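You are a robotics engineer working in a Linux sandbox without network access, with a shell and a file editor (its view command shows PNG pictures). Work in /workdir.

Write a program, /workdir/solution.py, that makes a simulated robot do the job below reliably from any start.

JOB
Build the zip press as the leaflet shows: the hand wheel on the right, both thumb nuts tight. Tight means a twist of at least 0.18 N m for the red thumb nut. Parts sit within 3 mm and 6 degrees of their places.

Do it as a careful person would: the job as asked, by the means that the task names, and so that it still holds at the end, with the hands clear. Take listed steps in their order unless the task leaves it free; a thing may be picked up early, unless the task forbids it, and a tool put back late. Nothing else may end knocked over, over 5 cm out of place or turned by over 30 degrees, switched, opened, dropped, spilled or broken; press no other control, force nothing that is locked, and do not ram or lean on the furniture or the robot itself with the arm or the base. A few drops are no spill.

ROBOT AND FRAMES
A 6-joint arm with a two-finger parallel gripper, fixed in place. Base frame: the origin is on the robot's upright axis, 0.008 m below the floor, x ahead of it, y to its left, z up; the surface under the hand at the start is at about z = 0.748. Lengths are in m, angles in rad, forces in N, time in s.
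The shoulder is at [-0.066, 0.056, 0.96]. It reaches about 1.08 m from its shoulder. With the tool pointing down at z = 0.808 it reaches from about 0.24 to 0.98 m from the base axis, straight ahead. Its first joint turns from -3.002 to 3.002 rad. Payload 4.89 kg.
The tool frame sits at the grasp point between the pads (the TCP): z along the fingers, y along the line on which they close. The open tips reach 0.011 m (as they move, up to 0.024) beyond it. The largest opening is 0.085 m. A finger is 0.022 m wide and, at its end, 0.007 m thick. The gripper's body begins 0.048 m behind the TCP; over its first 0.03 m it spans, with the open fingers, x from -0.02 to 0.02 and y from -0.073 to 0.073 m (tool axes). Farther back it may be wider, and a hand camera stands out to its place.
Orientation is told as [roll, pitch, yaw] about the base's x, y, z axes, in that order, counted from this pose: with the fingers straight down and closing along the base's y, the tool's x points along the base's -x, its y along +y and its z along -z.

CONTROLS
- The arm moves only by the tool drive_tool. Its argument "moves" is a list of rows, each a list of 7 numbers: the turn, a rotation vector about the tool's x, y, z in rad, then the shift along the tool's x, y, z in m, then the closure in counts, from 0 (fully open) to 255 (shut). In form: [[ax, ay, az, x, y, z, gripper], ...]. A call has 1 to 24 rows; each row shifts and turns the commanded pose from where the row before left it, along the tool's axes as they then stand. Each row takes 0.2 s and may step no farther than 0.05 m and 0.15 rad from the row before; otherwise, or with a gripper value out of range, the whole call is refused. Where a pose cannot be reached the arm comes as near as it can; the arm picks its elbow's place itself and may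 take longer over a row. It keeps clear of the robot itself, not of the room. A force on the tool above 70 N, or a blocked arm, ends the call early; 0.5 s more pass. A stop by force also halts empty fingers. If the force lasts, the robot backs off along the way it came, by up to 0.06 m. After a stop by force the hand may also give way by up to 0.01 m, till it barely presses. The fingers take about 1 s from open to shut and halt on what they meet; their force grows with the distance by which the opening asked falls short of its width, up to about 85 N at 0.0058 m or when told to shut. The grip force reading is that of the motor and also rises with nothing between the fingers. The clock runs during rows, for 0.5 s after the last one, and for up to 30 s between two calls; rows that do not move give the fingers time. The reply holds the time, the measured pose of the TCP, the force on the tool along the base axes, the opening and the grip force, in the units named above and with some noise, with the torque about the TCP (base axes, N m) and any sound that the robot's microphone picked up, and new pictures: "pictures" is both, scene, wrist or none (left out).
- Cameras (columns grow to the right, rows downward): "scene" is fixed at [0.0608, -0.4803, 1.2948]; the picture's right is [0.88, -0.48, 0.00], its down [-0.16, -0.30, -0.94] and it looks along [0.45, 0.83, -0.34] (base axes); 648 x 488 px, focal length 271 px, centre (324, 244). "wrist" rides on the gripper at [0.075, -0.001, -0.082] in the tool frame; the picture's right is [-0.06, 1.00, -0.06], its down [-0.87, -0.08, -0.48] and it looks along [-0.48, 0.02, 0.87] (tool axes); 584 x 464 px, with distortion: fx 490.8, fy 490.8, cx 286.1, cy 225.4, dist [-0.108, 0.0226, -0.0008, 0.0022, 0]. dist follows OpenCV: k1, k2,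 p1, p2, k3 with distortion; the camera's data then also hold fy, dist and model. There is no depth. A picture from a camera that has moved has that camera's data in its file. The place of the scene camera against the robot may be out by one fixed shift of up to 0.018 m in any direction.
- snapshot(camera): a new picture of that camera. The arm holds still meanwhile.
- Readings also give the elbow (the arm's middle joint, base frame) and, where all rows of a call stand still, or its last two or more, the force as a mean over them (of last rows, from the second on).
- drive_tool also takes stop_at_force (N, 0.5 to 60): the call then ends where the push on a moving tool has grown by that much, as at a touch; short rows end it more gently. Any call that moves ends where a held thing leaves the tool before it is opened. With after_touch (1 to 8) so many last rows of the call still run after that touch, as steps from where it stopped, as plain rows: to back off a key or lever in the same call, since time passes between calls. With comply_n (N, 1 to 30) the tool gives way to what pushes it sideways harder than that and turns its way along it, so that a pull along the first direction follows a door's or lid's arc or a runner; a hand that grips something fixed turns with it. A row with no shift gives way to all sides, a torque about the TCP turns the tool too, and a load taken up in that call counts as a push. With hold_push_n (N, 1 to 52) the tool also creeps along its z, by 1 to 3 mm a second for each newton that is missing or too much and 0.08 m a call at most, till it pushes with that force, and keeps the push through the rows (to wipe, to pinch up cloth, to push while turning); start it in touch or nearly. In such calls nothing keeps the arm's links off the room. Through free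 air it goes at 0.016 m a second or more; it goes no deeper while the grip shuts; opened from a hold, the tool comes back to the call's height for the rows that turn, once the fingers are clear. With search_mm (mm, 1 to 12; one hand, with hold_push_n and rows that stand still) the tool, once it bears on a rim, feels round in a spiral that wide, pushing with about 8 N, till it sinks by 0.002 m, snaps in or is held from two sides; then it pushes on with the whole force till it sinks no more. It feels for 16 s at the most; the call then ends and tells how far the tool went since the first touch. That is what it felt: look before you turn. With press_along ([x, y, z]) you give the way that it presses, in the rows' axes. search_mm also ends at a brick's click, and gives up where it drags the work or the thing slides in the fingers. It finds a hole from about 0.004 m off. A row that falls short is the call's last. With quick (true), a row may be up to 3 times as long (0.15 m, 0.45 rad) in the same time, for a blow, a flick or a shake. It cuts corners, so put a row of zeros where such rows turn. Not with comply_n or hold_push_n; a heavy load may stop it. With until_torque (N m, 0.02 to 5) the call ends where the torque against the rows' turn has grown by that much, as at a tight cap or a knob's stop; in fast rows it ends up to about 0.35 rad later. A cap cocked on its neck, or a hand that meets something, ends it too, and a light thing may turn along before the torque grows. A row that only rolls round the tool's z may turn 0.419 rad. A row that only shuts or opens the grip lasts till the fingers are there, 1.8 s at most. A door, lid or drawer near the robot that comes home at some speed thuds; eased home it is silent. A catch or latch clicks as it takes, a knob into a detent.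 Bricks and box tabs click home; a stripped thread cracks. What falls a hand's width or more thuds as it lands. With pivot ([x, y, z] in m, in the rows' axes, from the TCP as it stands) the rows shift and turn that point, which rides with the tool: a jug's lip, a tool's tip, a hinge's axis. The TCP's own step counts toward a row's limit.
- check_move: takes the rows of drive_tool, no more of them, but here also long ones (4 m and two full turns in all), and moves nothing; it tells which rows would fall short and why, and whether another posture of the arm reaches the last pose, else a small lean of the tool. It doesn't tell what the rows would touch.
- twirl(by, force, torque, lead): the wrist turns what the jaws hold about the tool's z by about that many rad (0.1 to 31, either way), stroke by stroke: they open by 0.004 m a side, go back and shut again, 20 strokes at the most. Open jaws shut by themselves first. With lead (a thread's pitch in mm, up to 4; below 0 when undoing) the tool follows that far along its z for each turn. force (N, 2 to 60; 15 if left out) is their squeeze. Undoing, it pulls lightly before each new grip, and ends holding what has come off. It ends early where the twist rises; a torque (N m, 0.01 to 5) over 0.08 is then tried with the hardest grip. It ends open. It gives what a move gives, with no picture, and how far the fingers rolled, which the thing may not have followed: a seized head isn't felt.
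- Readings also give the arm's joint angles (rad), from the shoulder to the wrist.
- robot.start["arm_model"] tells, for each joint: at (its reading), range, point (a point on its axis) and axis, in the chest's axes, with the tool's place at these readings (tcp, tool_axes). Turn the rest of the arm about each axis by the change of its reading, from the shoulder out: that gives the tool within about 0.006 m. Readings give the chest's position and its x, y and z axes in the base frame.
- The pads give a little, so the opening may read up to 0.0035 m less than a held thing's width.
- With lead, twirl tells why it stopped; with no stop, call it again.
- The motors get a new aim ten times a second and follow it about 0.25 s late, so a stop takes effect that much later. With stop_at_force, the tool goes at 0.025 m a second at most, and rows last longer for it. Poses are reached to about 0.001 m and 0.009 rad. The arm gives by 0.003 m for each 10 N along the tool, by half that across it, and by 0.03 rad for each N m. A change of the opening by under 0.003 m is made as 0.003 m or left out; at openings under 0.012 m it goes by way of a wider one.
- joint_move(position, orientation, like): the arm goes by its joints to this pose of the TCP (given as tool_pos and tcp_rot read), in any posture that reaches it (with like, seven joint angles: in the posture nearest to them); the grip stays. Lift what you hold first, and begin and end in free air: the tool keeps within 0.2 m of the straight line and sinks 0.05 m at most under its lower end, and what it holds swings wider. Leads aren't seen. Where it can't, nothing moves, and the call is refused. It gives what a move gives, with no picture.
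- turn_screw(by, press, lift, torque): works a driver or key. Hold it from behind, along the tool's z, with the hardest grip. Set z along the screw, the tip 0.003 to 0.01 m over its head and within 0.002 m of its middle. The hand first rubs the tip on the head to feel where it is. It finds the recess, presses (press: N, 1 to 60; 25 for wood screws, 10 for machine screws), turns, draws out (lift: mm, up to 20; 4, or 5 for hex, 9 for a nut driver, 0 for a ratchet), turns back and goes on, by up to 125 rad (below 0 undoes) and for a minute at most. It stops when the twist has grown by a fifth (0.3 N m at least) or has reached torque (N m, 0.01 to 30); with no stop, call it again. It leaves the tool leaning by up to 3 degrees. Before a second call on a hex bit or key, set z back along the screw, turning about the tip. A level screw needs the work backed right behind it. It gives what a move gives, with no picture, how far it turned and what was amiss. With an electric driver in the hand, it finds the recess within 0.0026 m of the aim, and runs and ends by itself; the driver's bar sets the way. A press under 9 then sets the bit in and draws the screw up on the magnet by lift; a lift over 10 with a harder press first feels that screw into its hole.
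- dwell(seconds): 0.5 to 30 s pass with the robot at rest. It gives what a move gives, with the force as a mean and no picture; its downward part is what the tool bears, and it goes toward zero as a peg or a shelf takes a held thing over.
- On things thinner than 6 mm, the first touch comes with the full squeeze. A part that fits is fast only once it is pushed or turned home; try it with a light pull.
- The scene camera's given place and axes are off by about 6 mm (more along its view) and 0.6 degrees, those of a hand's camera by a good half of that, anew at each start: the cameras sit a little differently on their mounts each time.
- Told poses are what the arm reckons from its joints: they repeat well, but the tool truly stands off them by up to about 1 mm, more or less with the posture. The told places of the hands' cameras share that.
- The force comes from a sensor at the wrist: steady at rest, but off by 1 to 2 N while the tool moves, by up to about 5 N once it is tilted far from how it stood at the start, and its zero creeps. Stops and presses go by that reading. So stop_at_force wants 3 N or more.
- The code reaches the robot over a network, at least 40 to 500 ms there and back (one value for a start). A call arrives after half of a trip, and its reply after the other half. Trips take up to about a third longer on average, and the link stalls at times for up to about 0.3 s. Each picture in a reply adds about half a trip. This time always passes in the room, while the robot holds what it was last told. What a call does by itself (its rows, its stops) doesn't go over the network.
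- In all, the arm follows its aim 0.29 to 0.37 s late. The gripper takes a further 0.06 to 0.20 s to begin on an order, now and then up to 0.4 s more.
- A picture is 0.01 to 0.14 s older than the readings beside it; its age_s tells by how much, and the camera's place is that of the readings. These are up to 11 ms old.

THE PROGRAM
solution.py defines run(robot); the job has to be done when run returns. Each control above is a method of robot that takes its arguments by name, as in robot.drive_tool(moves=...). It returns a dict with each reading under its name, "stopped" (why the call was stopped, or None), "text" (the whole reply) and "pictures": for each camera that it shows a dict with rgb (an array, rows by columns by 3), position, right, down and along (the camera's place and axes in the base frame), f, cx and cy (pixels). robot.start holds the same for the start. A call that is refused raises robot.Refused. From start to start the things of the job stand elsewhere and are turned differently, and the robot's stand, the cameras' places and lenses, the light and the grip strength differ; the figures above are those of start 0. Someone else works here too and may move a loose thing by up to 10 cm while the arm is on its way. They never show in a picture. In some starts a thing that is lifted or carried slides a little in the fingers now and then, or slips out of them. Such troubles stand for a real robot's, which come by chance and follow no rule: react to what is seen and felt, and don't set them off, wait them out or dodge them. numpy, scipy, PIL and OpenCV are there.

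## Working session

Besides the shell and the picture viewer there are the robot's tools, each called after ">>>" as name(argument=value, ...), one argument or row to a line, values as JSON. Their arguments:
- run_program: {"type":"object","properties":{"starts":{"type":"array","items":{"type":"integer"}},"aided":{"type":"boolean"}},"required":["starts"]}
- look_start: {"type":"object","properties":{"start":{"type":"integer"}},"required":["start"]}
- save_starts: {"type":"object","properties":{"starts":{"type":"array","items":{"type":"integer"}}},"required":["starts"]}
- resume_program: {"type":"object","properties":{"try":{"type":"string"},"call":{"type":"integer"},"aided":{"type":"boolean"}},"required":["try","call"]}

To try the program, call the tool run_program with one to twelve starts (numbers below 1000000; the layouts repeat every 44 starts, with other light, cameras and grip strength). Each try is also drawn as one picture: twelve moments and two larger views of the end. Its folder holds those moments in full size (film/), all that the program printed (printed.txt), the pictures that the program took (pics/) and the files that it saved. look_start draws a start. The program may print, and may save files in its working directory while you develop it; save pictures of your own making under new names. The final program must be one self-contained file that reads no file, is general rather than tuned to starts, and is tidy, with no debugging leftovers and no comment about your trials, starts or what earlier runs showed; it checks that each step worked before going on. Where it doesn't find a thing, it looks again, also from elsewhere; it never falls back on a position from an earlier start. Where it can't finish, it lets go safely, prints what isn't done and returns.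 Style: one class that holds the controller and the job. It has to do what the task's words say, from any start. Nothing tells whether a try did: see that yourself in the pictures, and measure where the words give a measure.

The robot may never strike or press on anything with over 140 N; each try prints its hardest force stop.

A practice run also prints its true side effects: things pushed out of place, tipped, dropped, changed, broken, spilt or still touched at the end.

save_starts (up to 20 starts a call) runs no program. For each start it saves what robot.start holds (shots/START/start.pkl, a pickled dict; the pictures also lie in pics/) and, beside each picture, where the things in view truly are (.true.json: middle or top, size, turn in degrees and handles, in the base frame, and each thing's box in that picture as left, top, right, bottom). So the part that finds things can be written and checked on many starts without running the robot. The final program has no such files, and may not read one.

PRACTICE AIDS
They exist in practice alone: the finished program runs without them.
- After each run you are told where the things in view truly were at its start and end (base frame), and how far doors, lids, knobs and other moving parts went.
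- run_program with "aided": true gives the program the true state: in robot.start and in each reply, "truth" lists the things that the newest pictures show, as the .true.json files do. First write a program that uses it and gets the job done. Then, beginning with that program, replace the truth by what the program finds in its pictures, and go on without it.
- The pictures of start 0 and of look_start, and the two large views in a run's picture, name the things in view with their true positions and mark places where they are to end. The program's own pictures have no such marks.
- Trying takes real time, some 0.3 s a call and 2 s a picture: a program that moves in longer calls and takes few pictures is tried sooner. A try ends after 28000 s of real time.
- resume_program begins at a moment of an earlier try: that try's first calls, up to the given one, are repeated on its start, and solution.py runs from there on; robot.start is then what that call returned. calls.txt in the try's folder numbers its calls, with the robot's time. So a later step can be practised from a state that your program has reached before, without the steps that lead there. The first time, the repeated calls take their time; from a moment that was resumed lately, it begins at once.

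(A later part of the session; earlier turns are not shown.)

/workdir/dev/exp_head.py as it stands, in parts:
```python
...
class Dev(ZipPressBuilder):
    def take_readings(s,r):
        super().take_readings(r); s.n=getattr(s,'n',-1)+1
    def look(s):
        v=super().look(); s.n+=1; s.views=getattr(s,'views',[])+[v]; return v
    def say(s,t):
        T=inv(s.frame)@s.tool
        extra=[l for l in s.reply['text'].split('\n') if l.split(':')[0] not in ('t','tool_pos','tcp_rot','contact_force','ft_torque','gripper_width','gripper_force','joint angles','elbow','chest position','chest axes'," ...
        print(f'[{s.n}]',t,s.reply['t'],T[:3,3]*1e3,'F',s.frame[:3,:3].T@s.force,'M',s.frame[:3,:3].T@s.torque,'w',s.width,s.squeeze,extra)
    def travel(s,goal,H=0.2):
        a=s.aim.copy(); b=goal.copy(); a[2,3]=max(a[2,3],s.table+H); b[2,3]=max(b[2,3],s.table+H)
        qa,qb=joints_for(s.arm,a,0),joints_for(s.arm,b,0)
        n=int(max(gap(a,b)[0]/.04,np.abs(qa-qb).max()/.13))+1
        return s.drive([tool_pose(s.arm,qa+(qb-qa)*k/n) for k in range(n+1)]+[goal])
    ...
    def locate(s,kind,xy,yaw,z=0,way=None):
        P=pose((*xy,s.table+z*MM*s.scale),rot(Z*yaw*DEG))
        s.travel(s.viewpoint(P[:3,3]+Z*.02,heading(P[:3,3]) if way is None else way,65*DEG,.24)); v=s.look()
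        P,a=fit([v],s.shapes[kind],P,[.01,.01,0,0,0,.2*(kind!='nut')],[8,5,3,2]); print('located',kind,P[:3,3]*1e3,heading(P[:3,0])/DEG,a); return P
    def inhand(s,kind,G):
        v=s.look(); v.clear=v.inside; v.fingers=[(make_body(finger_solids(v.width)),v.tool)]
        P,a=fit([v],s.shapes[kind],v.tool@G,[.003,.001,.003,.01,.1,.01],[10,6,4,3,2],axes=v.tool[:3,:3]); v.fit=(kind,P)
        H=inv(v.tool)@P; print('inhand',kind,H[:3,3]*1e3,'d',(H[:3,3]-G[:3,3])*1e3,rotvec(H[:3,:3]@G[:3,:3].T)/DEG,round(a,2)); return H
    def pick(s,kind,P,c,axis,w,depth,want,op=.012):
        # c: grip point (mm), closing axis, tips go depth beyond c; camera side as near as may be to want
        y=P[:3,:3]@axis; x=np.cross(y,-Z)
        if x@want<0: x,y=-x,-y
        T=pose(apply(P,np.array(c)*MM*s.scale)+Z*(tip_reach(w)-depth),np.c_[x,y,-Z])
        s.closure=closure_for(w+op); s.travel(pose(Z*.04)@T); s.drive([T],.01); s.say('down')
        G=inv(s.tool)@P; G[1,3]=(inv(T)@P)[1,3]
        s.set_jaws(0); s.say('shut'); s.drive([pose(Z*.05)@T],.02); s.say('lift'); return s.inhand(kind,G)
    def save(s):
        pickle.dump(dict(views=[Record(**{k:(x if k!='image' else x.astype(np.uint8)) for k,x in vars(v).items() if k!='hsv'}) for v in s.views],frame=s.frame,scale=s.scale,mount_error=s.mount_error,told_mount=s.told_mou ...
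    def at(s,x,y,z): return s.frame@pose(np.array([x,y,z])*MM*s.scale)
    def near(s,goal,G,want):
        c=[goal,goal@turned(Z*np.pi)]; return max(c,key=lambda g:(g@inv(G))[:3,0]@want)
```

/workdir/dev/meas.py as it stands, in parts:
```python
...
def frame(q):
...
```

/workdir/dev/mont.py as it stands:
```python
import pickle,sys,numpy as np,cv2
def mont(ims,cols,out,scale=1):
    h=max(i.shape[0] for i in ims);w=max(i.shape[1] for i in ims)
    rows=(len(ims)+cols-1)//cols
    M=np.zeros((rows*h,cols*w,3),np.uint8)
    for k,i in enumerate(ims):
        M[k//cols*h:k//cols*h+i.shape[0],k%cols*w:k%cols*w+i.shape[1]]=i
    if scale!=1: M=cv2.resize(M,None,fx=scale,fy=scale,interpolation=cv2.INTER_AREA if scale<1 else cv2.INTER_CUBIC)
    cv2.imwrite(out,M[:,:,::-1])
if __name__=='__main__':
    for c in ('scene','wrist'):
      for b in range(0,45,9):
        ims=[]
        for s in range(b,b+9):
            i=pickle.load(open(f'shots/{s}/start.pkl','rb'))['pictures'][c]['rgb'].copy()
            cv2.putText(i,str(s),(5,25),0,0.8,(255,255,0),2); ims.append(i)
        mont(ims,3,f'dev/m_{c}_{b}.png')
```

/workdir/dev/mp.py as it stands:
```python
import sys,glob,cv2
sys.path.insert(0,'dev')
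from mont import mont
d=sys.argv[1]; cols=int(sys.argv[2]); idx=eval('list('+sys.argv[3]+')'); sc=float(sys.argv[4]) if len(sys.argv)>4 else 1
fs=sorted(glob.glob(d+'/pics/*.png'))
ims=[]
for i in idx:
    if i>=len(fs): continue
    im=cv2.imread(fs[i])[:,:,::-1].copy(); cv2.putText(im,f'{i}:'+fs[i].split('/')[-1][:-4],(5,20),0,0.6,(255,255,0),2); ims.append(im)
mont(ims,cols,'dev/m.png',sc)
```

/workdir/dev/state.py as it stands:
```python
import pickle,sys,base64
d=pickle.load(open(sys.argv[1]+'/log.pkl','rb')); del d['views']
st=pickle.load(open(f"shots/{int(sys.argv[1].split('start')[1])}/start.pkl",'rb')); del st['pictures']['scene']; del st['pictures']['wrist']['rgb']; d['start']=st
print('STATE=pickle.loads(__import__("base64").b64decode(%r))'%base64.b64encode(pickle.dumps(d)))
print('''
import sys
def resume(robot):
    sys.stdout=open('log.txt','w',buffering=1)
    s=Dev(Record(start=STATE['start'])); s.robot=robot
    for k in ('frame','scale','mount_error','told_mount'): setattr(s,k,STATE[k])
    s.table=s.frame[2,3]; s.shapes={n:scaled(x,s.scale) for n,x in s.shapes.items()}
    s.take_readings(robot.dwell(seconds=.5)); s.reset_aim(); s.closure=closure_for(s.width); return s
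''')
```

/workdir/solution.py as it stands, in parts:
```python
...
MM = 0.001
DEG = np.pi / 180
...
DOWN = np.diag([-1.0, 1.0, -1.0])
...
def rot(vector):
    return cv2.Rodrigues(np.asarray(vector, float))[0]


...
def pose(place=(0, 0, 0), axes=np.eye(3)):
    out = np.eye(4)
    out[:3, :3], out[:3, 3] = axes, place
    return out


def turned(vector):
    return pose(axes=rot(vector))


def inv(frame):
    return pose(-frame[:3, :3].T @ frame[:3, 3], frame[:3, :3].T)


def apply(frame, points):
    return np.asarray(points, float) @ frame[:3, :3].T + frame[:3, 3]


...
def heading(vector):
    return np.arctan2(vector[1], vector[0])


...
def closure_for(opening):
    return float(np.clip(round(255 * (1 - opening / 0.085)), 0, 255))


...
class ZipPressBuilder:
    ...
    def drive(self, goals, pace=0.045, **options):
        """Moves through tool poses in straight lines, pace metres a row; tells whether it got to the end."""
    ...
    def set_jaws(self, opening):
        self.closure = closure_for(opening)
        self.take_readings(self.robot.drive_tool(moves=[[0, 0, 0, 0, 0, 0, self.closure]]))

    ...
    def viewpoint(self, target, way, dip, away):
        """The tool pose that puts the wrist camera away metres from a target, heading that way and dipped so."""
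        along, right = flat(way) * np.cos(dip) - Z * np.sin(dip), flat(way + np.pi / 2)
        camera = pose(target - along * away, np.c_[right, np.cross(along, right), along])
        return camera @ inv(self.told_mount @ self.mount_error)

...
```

```bash
cd /workdir; ls runs; cut -c1-600 runs/009*/log.txt; python3 dev/mp.py runs/009* 5 "range(30)" 0.62
```

```text
004_start10
005_start10
006_start10
007_start10
008_start10
009_start10
located bridge [829.66 254.99 744.7 ] -41.14811551505928 0.9752705516093694
[5] down 187.5 [226.74 164.77  28.1 ] F [ 0.31 -0.41 -0.2 ] M [0.05 0.03 0.02] w 0.0608 0.1 []
[6] shut 189.3 [226.62 164.47  28.3 ] F [-0.94 -0.91  0.7 ] M [ 0.03 -0.04 -0.02] w 0.0488 78.4 ['mean force: [-0.38, -0.55, 0.35]']
[7] lift 190.7 [227.63 164.11  78.  ] F [ 0.14  0.01 -1.8 ] M [-0.    0.03  0.  ] w 0.0488 78.0 []
inhand bridge [-0.18  0.35 27.9 ] d [ 0.03  0.35 -0.21] [-0.14 -0.01 -0.08] 0.86
inhand bridge [-0.1   0.34 27.83] d [ 0.08 -0.01 -0.06] [-0.09  0.14 -0.01] 0.85
[11] over 195.9 [ -0.18  -0.57 116.  ] F [ 0.1  -0.49 -1.6 ] M [ 0.06 -0.    0.01] w 0.0488 78.2 []
[13] seat 199.4 [-0.16 -0.85 99.2 ] F [ 0.17 -0.56  0.3 ] M [ 0.04 -0.03  0.01] w 0.0488 78.4 ["stopped in row 12: the force on the tool changed by as much as was asked; the commanded pose now lies on the row's line, as far along as the tool got"]
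  at [ 0.05 -0.65  0.22]
[15] open 200.9 [-0.16 -0.85 99.2 ] F [ 0.6  -0.53  0.1 ] M [0.08 0.09 0.02] w 0.0605 0.0 ['mean force: [0.15, -0.49, 0.09]']
[16] out 202.7 [  0.11  -0.69 189.2 ] F [ 0.8  -0.31 -0.6 ] M [0.06 0.12 0.  ] w 0.0605 0.1 []
located nut [626.6  392.15 744.7 ] 40.00000000000117 0.7796341522167737
[21] down 210.4 [-10.06 103.82  28.9 ] F [ 0.32 -0.69  0.2 ] M [0.1  0.04 0.02] w 0.0376 0.1 []
[22] shut 212.1 [-10.06 103.82  28.9 ] F [ 0.6  -0.53  0.4 ] M [0.08 0.09 0.01] w 0.0248 82.0 ['mean force: [-0.18, -0.76, 0.15]']
[23] lift 213.6 [-10.24 103.32  78.9 ] F [ 0.44 -0.26 -0.8 ] M [ 0.05  0.07 -0.01] w 0.0248 81.8 []
inhand nut [-0.13  0.25 29.53] d [-0.7   0.25  0.63] [-0.01  0.03  0.01] 0.61
inhand nut [ 0.21  0.31 29.25] d [ 0.34  0.05 -0.27] [ 0.02  0.74 -0.  ] 0.6
[27] over 217.9 [ 59.41 -17.51 129.5 ] F [ 0.52 -0.46  0.2 ] M [0.08 0.06 0.01] w 0.0248 81.6 []
[29] touch 220.7 [ 59.09 -16.96 124.8 ] F [-0.16 -0.93  0.4 ] M [ 0.2   0.01 -0.01] w 0.0248 81.8 ["stopped in row 10: the force on the tool changed by as much as was asked; the commanded pose now lies on the row's line, as far along as the tool got"]
  at [0.46 0.19 4.99]
[31] twirl 288.3 [ 58.84 -17.54 123.8 ] F [ 0.4  -0.76 -0.3 ] M [ 0.12  0.05 -0.02] w 0.0376 0.1 ['mean force: [-0.29, -0.54, -0.15]', 'fingers rolled: 18.85', 'strokes: 7']
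  at [-0.8  -0.36  3.99] 2.642 ['stopped', 'text', 't', 'tool_pos', 'tcp_rot', 'contact_force', 'mean force', 'ft_torque', 'gripper_width', 'gripper_force', 'joint angles', 'elbow', 'chest position', 'chest axes', 'fingers rolled', 'strokes', 'pictures']
[33] twirl 357.0 [ 58.67 -16.98 122.3 ] F [ 0.76 -0.81 -0.3 ] M [0.11 0.11 0.  ] w 0.0376 0.0 ['mean force: [-0.39, -0.89, -0.55]', 'fingers rolled: 15.708', 'strokes: 6']
  at [-0.04 -0.34  2.49] 2.649 ['stopped', 'text', 't', 'tool_pos', 'tcp_rot', 'contact_force', 'mean force', 'ft_torque', 'gripper_width', 'gripper_force', 'joint angles', 'elbow', 'chest position', 'chest axes', 'fingers rolled', 'strokes', 'pictures']
[35] twirl 394.7 [ 58.26 -17.29 122.2 ] F [ 0.69 -0.88 -0.3 ] M [0.14 0.09 0.  ] w 0.0373 0.0 ['mean force: [-0.26, -0.8, -0.15]', 'fingers rolled: 4.835', 'strokes: 4', 'stopped: the twist at the wrist rose to the torque asked for']
  at [-0.1   0.44  2.39] 0.604 ['stopped', 'text', 't', 'tool_pos', 'tcp_rot', 'contact_force', 'mean force', 'ft_torque', 'gripper_width', 'gripper_force', 'joint angles', 'elbow', 'chest position', 'chest axes', 'fingers rolled', 'strokes', 'pictures']
[37] out 396.7 [ 58.12 -17.3  212.  ] F [ 0.04 -0.71 -0.9 ] M [ 0.11 -0.   -0.02] w 0.0403 0.0 []
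located nut [407.33 598.47 744.7 ] 39.99999999999979 0.771923226365555
[42] down 404.6 [-310.25   76.31   29.2 ] F [ 0.68 -0.74 -0.  ] M [0.13 0.1  0.  ] w 0.0373 0.0 []
[43] shut 406.2 [-310.25   76.31   29.2 ] F [ 0.47 -0.82 -0.1 ] M [0.12 0.06 0.  ] w 0.0252 81.7 ['mean force: [-0.33, -1.01, 0.23]']
[44] lift 407.6 [-310.67   76.28   78.6 ] F [ 0.47 -0.82 -0.6 ] M [ 0.11  0.08 -0.02] w 0.0252 81.9 []
inhand nut [-0.41  0.35 29.45] d [-0.24  0.35  0.25] [0.08 1.26 0.01] 0.61
inhand nut [-0.37  0.35 29.43] d [ 0.04 -0.   -0.02] [-0.04  0.31 -0.01] 0.61
[48] over 412.6 [-58.48  16.16 131.  ] F [ 0.54 -0.75 -0.1 ] M [0.14 0.09 0.01] w 0.0252 81.2 []
[50] touch 415.6 [-58.19  16.18 125.2 ] F [ 0.75 -0.66  0.2 ] M [0.07 0.05 0.  ] w 0.0252 81.2 ["stopped in row 11: the force on the tool changed by as much as was asked; the commanded pose now lies on the row's line, as far along as the tool got"]
  at [ 0.01 -0.25  5.48]
[52] twirl 485.3 [-58.54  17.15 123.3 ] F [ 1.41 -1.12  0.1 ] M [0.17 0.19 0.  ] w 0.0376 0.1 ['mean force: [0.01, -1.51, 0.06]', 'fingers rolled: 18.675', 'strokes: 7']
  at [-0.17 -0.81  3.57] 2.681 ['stopped', 'text', 't', 'tool_pos', 'tcp_rot', 'contact_force', 'mean force', 'ft_torque', 'gripper_width', 'gripper_force', 'joint angles', 'elbow', 'chest position', 'chest axes', 'fingers rolled', 'strokes', 'pictures']
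[54] twirl 552.4 [-58.17  16.96 121.6 ] F [ 0.27 -0.91  0.1 ] M [0.14 0.07 0.  ] w 0.0376 0.0 ['mean force: [-0.18, -0.92, -0.26]', 'fingers rolled: 15.708', 'strokes: 6']
  at [-0.35 -1.05  1.87] 2.676 ['stopped', 'text', 't', 'tool_pos', 'tcp_rot', 'contact_force', 'mean force', 'ft_torque', 'gripper_width', 'gripper_force', 'joint angles', 'elbow', 'chest position', 'chest axes', 'fingers rolled', 'strokes', 'pictures']
[56] twirl 590.4 [-58.25  17.16 121.2 ] F [ 0.74 -0.52 -0.6 ] M [0.08 0.1  0.  ] w 0.0376 0.0 ['mean force: [-0.2, -0.85, -0.71]', 'fingers rolled: 5.288', 'strokes: 4', 'stopped: the twist at the wrist rose to the torque asked for']
  at [ 0.58 -0.99  1.47] 0.798 ['stopped', 'text', 't', 'tool_pos', 'tcp_rot', 'contact_force', 'mean force', 'ft_torque', 'gripper_width', 'gripper_force', 'joint angles', 'elbow', 'chest position', 'chest axes', 'fingers rolled', 'strokes', 'pictures']
[58] out 592.4 [-58.44  16.66 211.7 ] F [ 0.36 -1.25 -0.8 ] M [ 0.19  0.06 -0.02] w 0.0403 0.1 []
located shelf [468.31  61.63 744.7 ] -113.7327610979782 0.5181651653358849
[63] down 600.3 [ 140.95 -276.74   62.8 ] F [ 0.49 -1.1   0.1 ] M [0.18 0.05 0.02] w 0.0115 0.0 []
[64] shut 602.1 [ 140.95 -276.74   62.7 ] F [ 0.7  -1.02 -0.1 ] M [0.17 0.06 0.01] w 0.004 77.3 ['mean force: [-0.63, -1.1, -0.11]']
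[65] lift 603.5 [ 140.62 -277.26  113.  ] F [ 0.27 -1.05 -1.5 ] M [ 0.12  0.03 -0.01] w 0.004 77.4 []
inhand shelf [-9.96 42.88 63.96] d [-0.57  0.28  1.26] [ 0.05  0.81 -0.14] 0.75
inhand shelf [-9.97 42.85 63.98] d [-0.01 -0.03  0.02] [ 0.03 -0.02 -0.03] 0.73
```

View /workdir/dev/m.png

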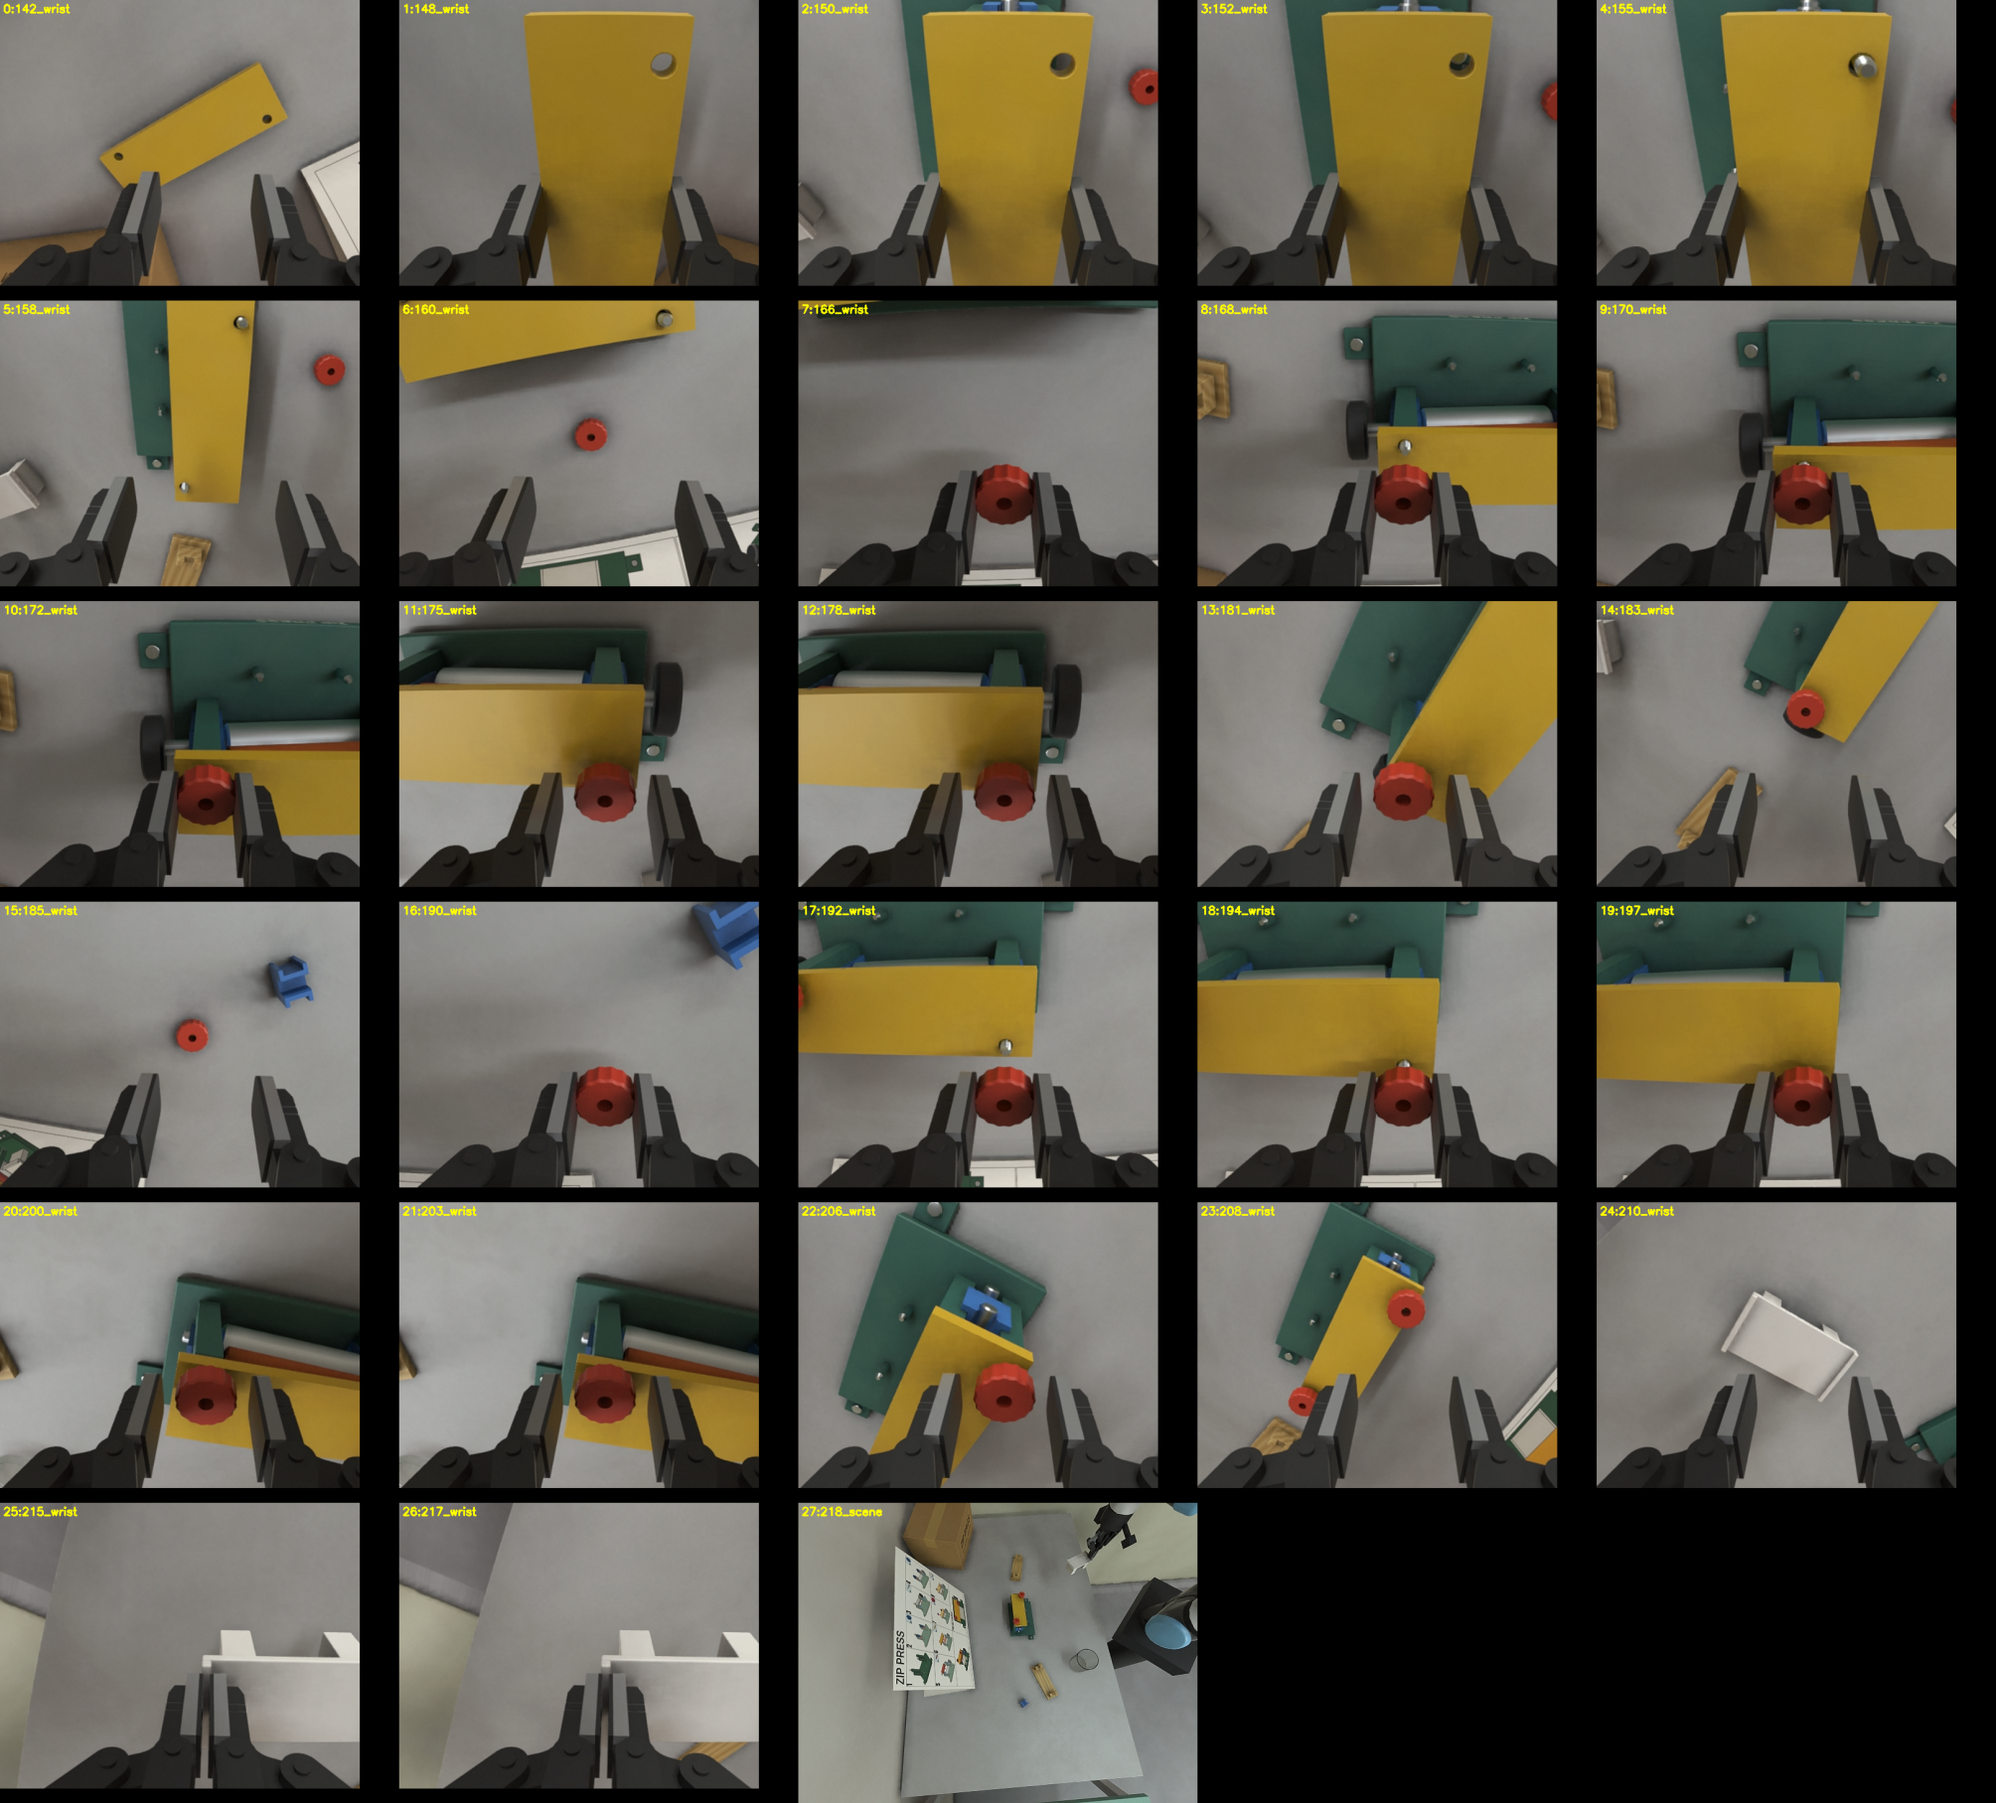

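```bash
cd /workdir
tail -2 runs/009_start10/calls.txt
cat > dev/exp3.py <<'E'
def run(robot):
    s=resume(robot); s.closure=255
    try:
        front=-s.frame[:3,1]; right=s.frame[:3,0]; k=s.scale*MM
        G=inv(s.tool)@pose((.469,.061,.915-.021),rot(Z*-113.7*DEG)); G[:3,3]=[-.00997,.04285,.064]
        def insert(G):
            goal=s.near(s.at(0,-44,12),G,front); print('goal yaw',heading(goal[:3,0])/DEG)
            s.travel(pose(Z*.08+front*.02)@goal@inv(G),.22); G=s.inhand('shelf',G)
            s.drive([pose(Z*.0235+front*.02)@goal@inv(G)],.01); s.say('front'); s.look()
            s.drive([pose(Z*.0235)@goal@inv(G)],.004,stop_at_force=6); s.say('over'); s.look()
            s.drive([pose(-Z*.004)@goal@inv(G)],.002,stop_at_force=6); s.say('seat'); G=s.inhand('shelf',G); print('  at',(inv(goal)@s.tool@G)[:3,3]*1e3)
            return goal,G
        goal,G=insert(G)
        s.drive([pose(Z*.0235)@goal@inv(G),pose(Z*.0235+front*.02)@goal@inv(G)],.004); s.say('back out'); G=s.inhand('shelf',G)
        spot=s.at(150,-200,0)@turned(Z*np.pi/2)
        s.travel(pose(Z*.02)@spot@inv(G),.22); s.drive([pose(-Z*.004)@spot@inv(G)],.002,stop_at_force=5); s.set_jaws(.013); s.drive([pose(Z*.05)@s.aim]); s.closure=0
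        h=heading(s.frame[:3,1])
        for way in (90,45,0,-45,-90):
            s.travel(s.viewpoint(spot[:3,3]+Z*.02,h+way*DEG,38*DEG,.2),.08); s.look()
        P=s.locate('shelf',spot[:2,3],heading(spot[:3,0])/DEG+180)
        G=s.pick('shelf',P,(43.4,-10,43),X,3.2*k,.004,-P[:3,1],.009)
        goal,G=insert(G)
        s.set_jaws(.013); s.say('open'); s.drive([pose(Z*.09+front*.01)@s.aim],.02); s.closure=0
        for way in (70,0,-70):
            s.travel(s.viewpoint(apply(s.frame,[0,-.02,.05]),h+way*DEG,45*DEG,.27),.15); s.look()
        T=pose(s.at(60,-17.4,92)[:3,3]+Z*.029,rot(Z*h)@DOWN)
        s.closure=closure_for(.038); s.travel(pose(Z*.03)@T); s.drive([T],.01); s.take_readings(robot.dwell(seconds=1)); s.say('around'); s.set_jaws(0); s.say('shut')
        for i in range(26):
            s.drive([s.aim@turned(Z*(.0087 if i<6 else .03))]); s.say('turn')
    finally: s.save()
E
(cat src/*.py dev/exp_head.py; python3 dev/state.py runs/008_start10; cat dev/exp3.py) > solution.py
```

```text
181 605.4 s snapshot
182 605.5 s snapshot
```

>>> resume_program(
  try="009_start10",
  call=180,
)

```text
start 10: the program ran to its end; ended at 727 s after 79 calls; force stops 0; side effects: press nut is still touched; picture: runs/010_start10/film.png
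truly, at the start (base frame, m): blue bearing block middle [0.67, 0.237, 0.759], turned 173.0 degrees; blue bearing block middle [0.499, 0.46, 0.759], turned 9.0 degrees; blue bearing block middle [0.306, 0.671, 0.759], turned 165.0 degrees; blue bearing block middle [0.46, 0.543, 0.759], turned 78.0 degrees; silver drive roller middle [0.726, 0.072, 0.775], turned -60.0 degrees; orange rubber roller middle [0.304, 0.478, 0.775], turned -28.0 degrees; yellow bridge plate middle [0.83, 0.255, 0.754], turned -41.0 degrees; white feed shelf middle [0.469, 0.061, 0.766], turned -114.0 degrees; red thumb nut middle [0.627, 0.392, 0.753], turned 80.0 degrees; red thumb nut middle [0.408, 0.598, 0.753], turned -105.0 degrees; tumbler middle [0.23, 0.334, 0.791], turned -75.0 degrees; wooden roller rest middle [0.303, 0.477, 0.761], turned -28.0 degrees
truly, at the end (base frame, m): blue bearing block middle [0.596, 0.272, 0.801], turned 132.0 degrees; blue bearing block middle [0.518, 0.36, 0.789], turned -48.0 degrees; blue bearing block middle [0.321, 0.601, 0.759], turned 165.0 degrees; blue bearing block middle [0.596, 0.272, 0.771], turned 132.0 degrees; silver drive roller middle [0.566, 0.306, 0.776], turned -48.0 degrees; orange rubber roller middle [0.556, 0.316, 0.804], turned -49.0 degrees; yellow bridge plate middle [0.556, 0.315, 0.825], turned -48.0 degrees; white feed shelf middle [0.525, 0.287, 0.777], turned 131.0 degrees; red thumb nut middle [0.583, 0.26, 0.842], turned -67.0 degrees; red thumb nut middle [0.53, 0.371, 0.842], turned 138.0 degrees; wooden roller rest middle [0.719, 0.084, 0.761], turned -60.0 degrees; leaflet middle [0.745, 0.591, 0.888], turned -44.0 degrees; tumbler middle [0.23, 0.334, 0.791], turned -75.0 degrees; wooden roller rest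 middle [0.303, 0.477, 0.761], turned -28.0 degrees
```

```bash
cd /workdir; cut -c1-170 runs/010*/log.txt; python3 dev/mp.py runs/010* 5 "range(20)" 0.62
```

```text
goal yaw -48.39562586962857
inhand shelf [-9.92 42.8  64.02] d [ 0.05 -0.05  0.02] [ 0.15  0.79 -0.1 ] 0.72
[4] front 612.5 [ 42.34 -73.63  99.1 ] F [ 0.41 -0.9  -0.5 ] M [0.15 0.02 0.01] w 0.004 77.8 []
[6] over 614.4 [ 42.18 -54.23  98.6 ] F [ 0.37 -1.54 -1.2 ] M [0.24 0.   0.  ] w 0.004 77.5 []
[8] seat 618.3 [ 42.7  -53.49  75.  ] F [-0.12 -0.43  0.3 ] M [0.08 0.01 0.01] w 0.004 77.6 ["stopped in row 14: the force on the tool changed by as much as was asked; th
inhand shelf [-10.02  42.78  64.17] d [-0.1  -0.02  0.15] [-0.09 -0.12 -0.2 ] 0.74
  at [-0.32  0.91 -0.58]
[10] back out 621.6 [ 42.29 -73.98  99.3 ] F [ 0.31 -0.41 -0.9 ] M [0.07 0.02 0.  ] w 0.004 78.2 []
inhand shelf [-9.97 42.73 64.15] d [ 0.05 -0.05 -0.01] [0.09 0.03 0.02] 0.74
located shelf [507.96  75.74 744.7 ] -138.66397581615436 0.659434806245614
[29] down 658.0 [ 137.61 -237.27   62.5 ] F [ 0.06 -0.99  0.4 ] M [ 0.17  0.02 -0.02] w 0.0121 0.0 []
[30] shut 659.6 [ 137.55 -237.34   62.5 ] F [ 0.08 -1.27  0.3 ] M [0.22 0.02 0.  ] w 0.004 77.3 ['mean force: [-0.7, -0.82, 0.23]']
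[31] lift 660.9 [ 137.42 -237.49  113.  ] F [ 0.08 -1.41 -1.5 ] M [ 0.19  0.02 -0.03] w 0.004 77.0 []
inhand shelf [-10.35  42.64  63.2 ] d [-0.73  0.05  0.7 ] [0.16 0.64 0.05] 0.73
goal yaw -48.39562586962857
inhand shelf [-10.38  42.71  63.46] d [-0.03  0.07  0.26] [ 0.    0.08 -0.08] 0.73
[36] front 669.9 [ 42.45 -74.4   98.2 ] F [ 0.32 -0.55 -0.6 ] M [0.08 0.04 0.01] w 0.004 77.5 []
[38] over 671.8 [ 43.02 -54.18  98.4 ] F [ 0.02 -1.49 -0.9 ] M [ 0.22 -0.04 -0.01] w 0.004 77.9 []
[40] seat 675.9 [ 42.63 -53.56  74.2 ] F [-0.21 -1.29  0.3 ] M [0.19 0.   0.  ] w 0.004 77.8 ["stopped in row 14: the force on the tool changed by as much as was asked; t
inhand shelf [-10.37  42.75  63.33] d [ 0.    0.04 -0.13] [-0.17 -0.08 -0.1 ] 0.75
  at [-0.29  0.84 -0.65]
[42] open 677.9 [ 42.63 -53.56  74.2 ] F [-0.63 -1.31 -0.  ] M [ 0.19 -0.09 -0.01] w 0.0128 0.1 ['mean force: [-1.07, -0.48, -0.03]']
[52] around 698.8 [ 58.62 -17.34 119.2 ] F [-0.6  -0.67  0.3 ] M [ 0.1  -0.09 -0.  ] w 0.0383 0.1 ['mean force: [-0.75, -0.29, 0.19]']
[53] shut 700.6 [ 58.76 -17.33 119.3 ] F [4.53 1.19 0.  ] M [-0.14  1.06 -0.27] w 0.0248 81.2 ['mean force: [-0.37, -0.72, 0.66]']
[54] turn 701.6 [ 58.9  -17.32 119.2 ] F [-3.25 -4.87  3.9 ] M [ 0.34 -0.37  0.35] w 0.0248 82.2 []
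[55] turn 702.6 [ 58.9  -17.32 119.1 ] F [ 2.24  1.62 -0.2 ] M [ 0.16 -0.68 -0.06] w 0.0248 81.8 []
[56] turn 703.6 [ 58.9  -17.32 119.  ] F [ 2.64 -0.34 -0.3 ] M [-0.05  1.05 -0.18] w 0.0248 81.1 []
[57] turn 704.7 [ 58.83 -17.4  118.9 ] F [-0.81 -4.23  3.2 ] M [0.13 0.91 0.02] w 0.0248 81.6 []
[58] turn 705.6 [ 58.83 -17.4  118.9 ] F [-0.99 -0.06 -0.2 ] M [ 0.36 -1.16  0.13] w 0.0248 81.9 []
[59] turn 706.6 [ 58.83 -17.4  118.8 ] F [-1.24  0.56 -0.2 ] M [ 0.26 -1.26  0.13] w 0.0248 81.7 []
[60] turn 707.6 [ 58.68 -17.12 118.7 ] F [ 2.73  1.72 -0.3 ] M [-0.15 -0.03 -0.08] w 0.0248 81.4 []
[61] turn 708.6 [ 58.68 -17.12 118.7 ] F [ 3.94  2.78 -0.5 ] M [-0.29 -0.1  -0.01] w 0.0248 82.0 []
[62] turn 709.6 [ 58.68 -17.12 118.7 ] F [-2.45 -1.7  -0.1 ] M [ 0.26 -0.12  0.39] w 0.0248 81.5 []
[63] turn 710.6 [ 58.68 -17.12 118.6 ] F [-0.22  1.26 -0.6 ] M [ 0.13 -1.17  0.27] w 0.0245 81.4 []
[64] turn 711.6 [ 58.6  -17.06 118.6 ] F [-0.77  1.09 -0.8 ] M [ 0.08 -1.13  0.28] w 0.0245 81.6 []
[65] turn 712.6 [ 58.6  -17.06 118.6 ] F [-0.03  1.63 -0.6 ] M [-0.   -1.07  0.33] w 0.0245 82.7 []
[66] turn 713.6 [ 58.67 -16.98 118.6 ] F [-0.92 -2.39 -0.6 ] M [0.58 0.56 0.45] w 0.0245 81.7 []
[67] turn 714.7 [ 58.67 -16.98 118.6 ] F [-1.74  0.75 -0.2 ] M [ 0.11 -0.78  0.46] w 0.0245 81.7 []
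[68] turn 715.7 [ 58.67 -16.98 118.6 ] F [-1.3   1.55 -0.6 ] M [-0.22 -1.06  0.37] w 0.0245 81.6 []
[69] turn 716.6 [ 58.67 -16.98 118.6 ] F [-2.82 -0.17 -0.7 ] M [ 0.29 -0.55  0.58] w 0.0245 81.6 []
[70] turn 717.7 [ 58.6  -17.06 118.6 ] F [-2.28  0.15 -0.1 ] M [ 0.2  -0.41  0.57] w 0.0245 81.3 []
[71] turn 718.7 [ 58.67 -16.98 118.6 ] F [ 2.63 -3.81 -0.6 ] M [0.32 0.99 0.08] w 0.0248 81.8 []
[72] turn 719.8 [ 58.67 -16.98 118.6 ] F [-1.08  1.49  0.5 ] M [-0.33 -1.    0.54] w 0.0248 82.3 []
[73] turn 720.8 [ 58.66 -16.84 118.6 ] F [ 0.5  -3.65 -0.2 ] M [0.77 1.11 0.29] w 0.0248 81.5 []
[74] turn 721.8 [ 58.66 -16.84 118.6 ] F [ 2.53 -3.18 -0.4 ] M [0.02 0.54 0.16] w 0.0248 81.6 []
[75] turn 722.8 [ 58.73 -16.91 118.6 ] F [-0.09 -3.26 -0.6 ] M [0.83 0.78 0.45] w 0.0248 81.3 []
[76] turn 723.8 [ 58.73 -16.91 118.6 ] F [ 1.6  -0.75 -0.6 ] M [-0.59 -0.32  0.34] w 0.0248 82.0 []
[77] turn 724.8 [ 58.66 -16.84 118.6 ] F [ 1.72 -3.94 -0.1 ] M [0.08 0.49 0.23] w 0.0248 82.2 []
[78] turn 725.7 [ 58.73 -16.91 118.6 ] F [-1.22 -0.92 -0.2 ] M [0.88 0.18 0.76] w 0.0248 81.5 []
[79] turn 726.9 [ 58.8  -16.83 118.6 ] F [ 1.13 -2.34 -0.1 ] M [-0.32 -0.03  0.21] w 0.0248 81.2 []
```

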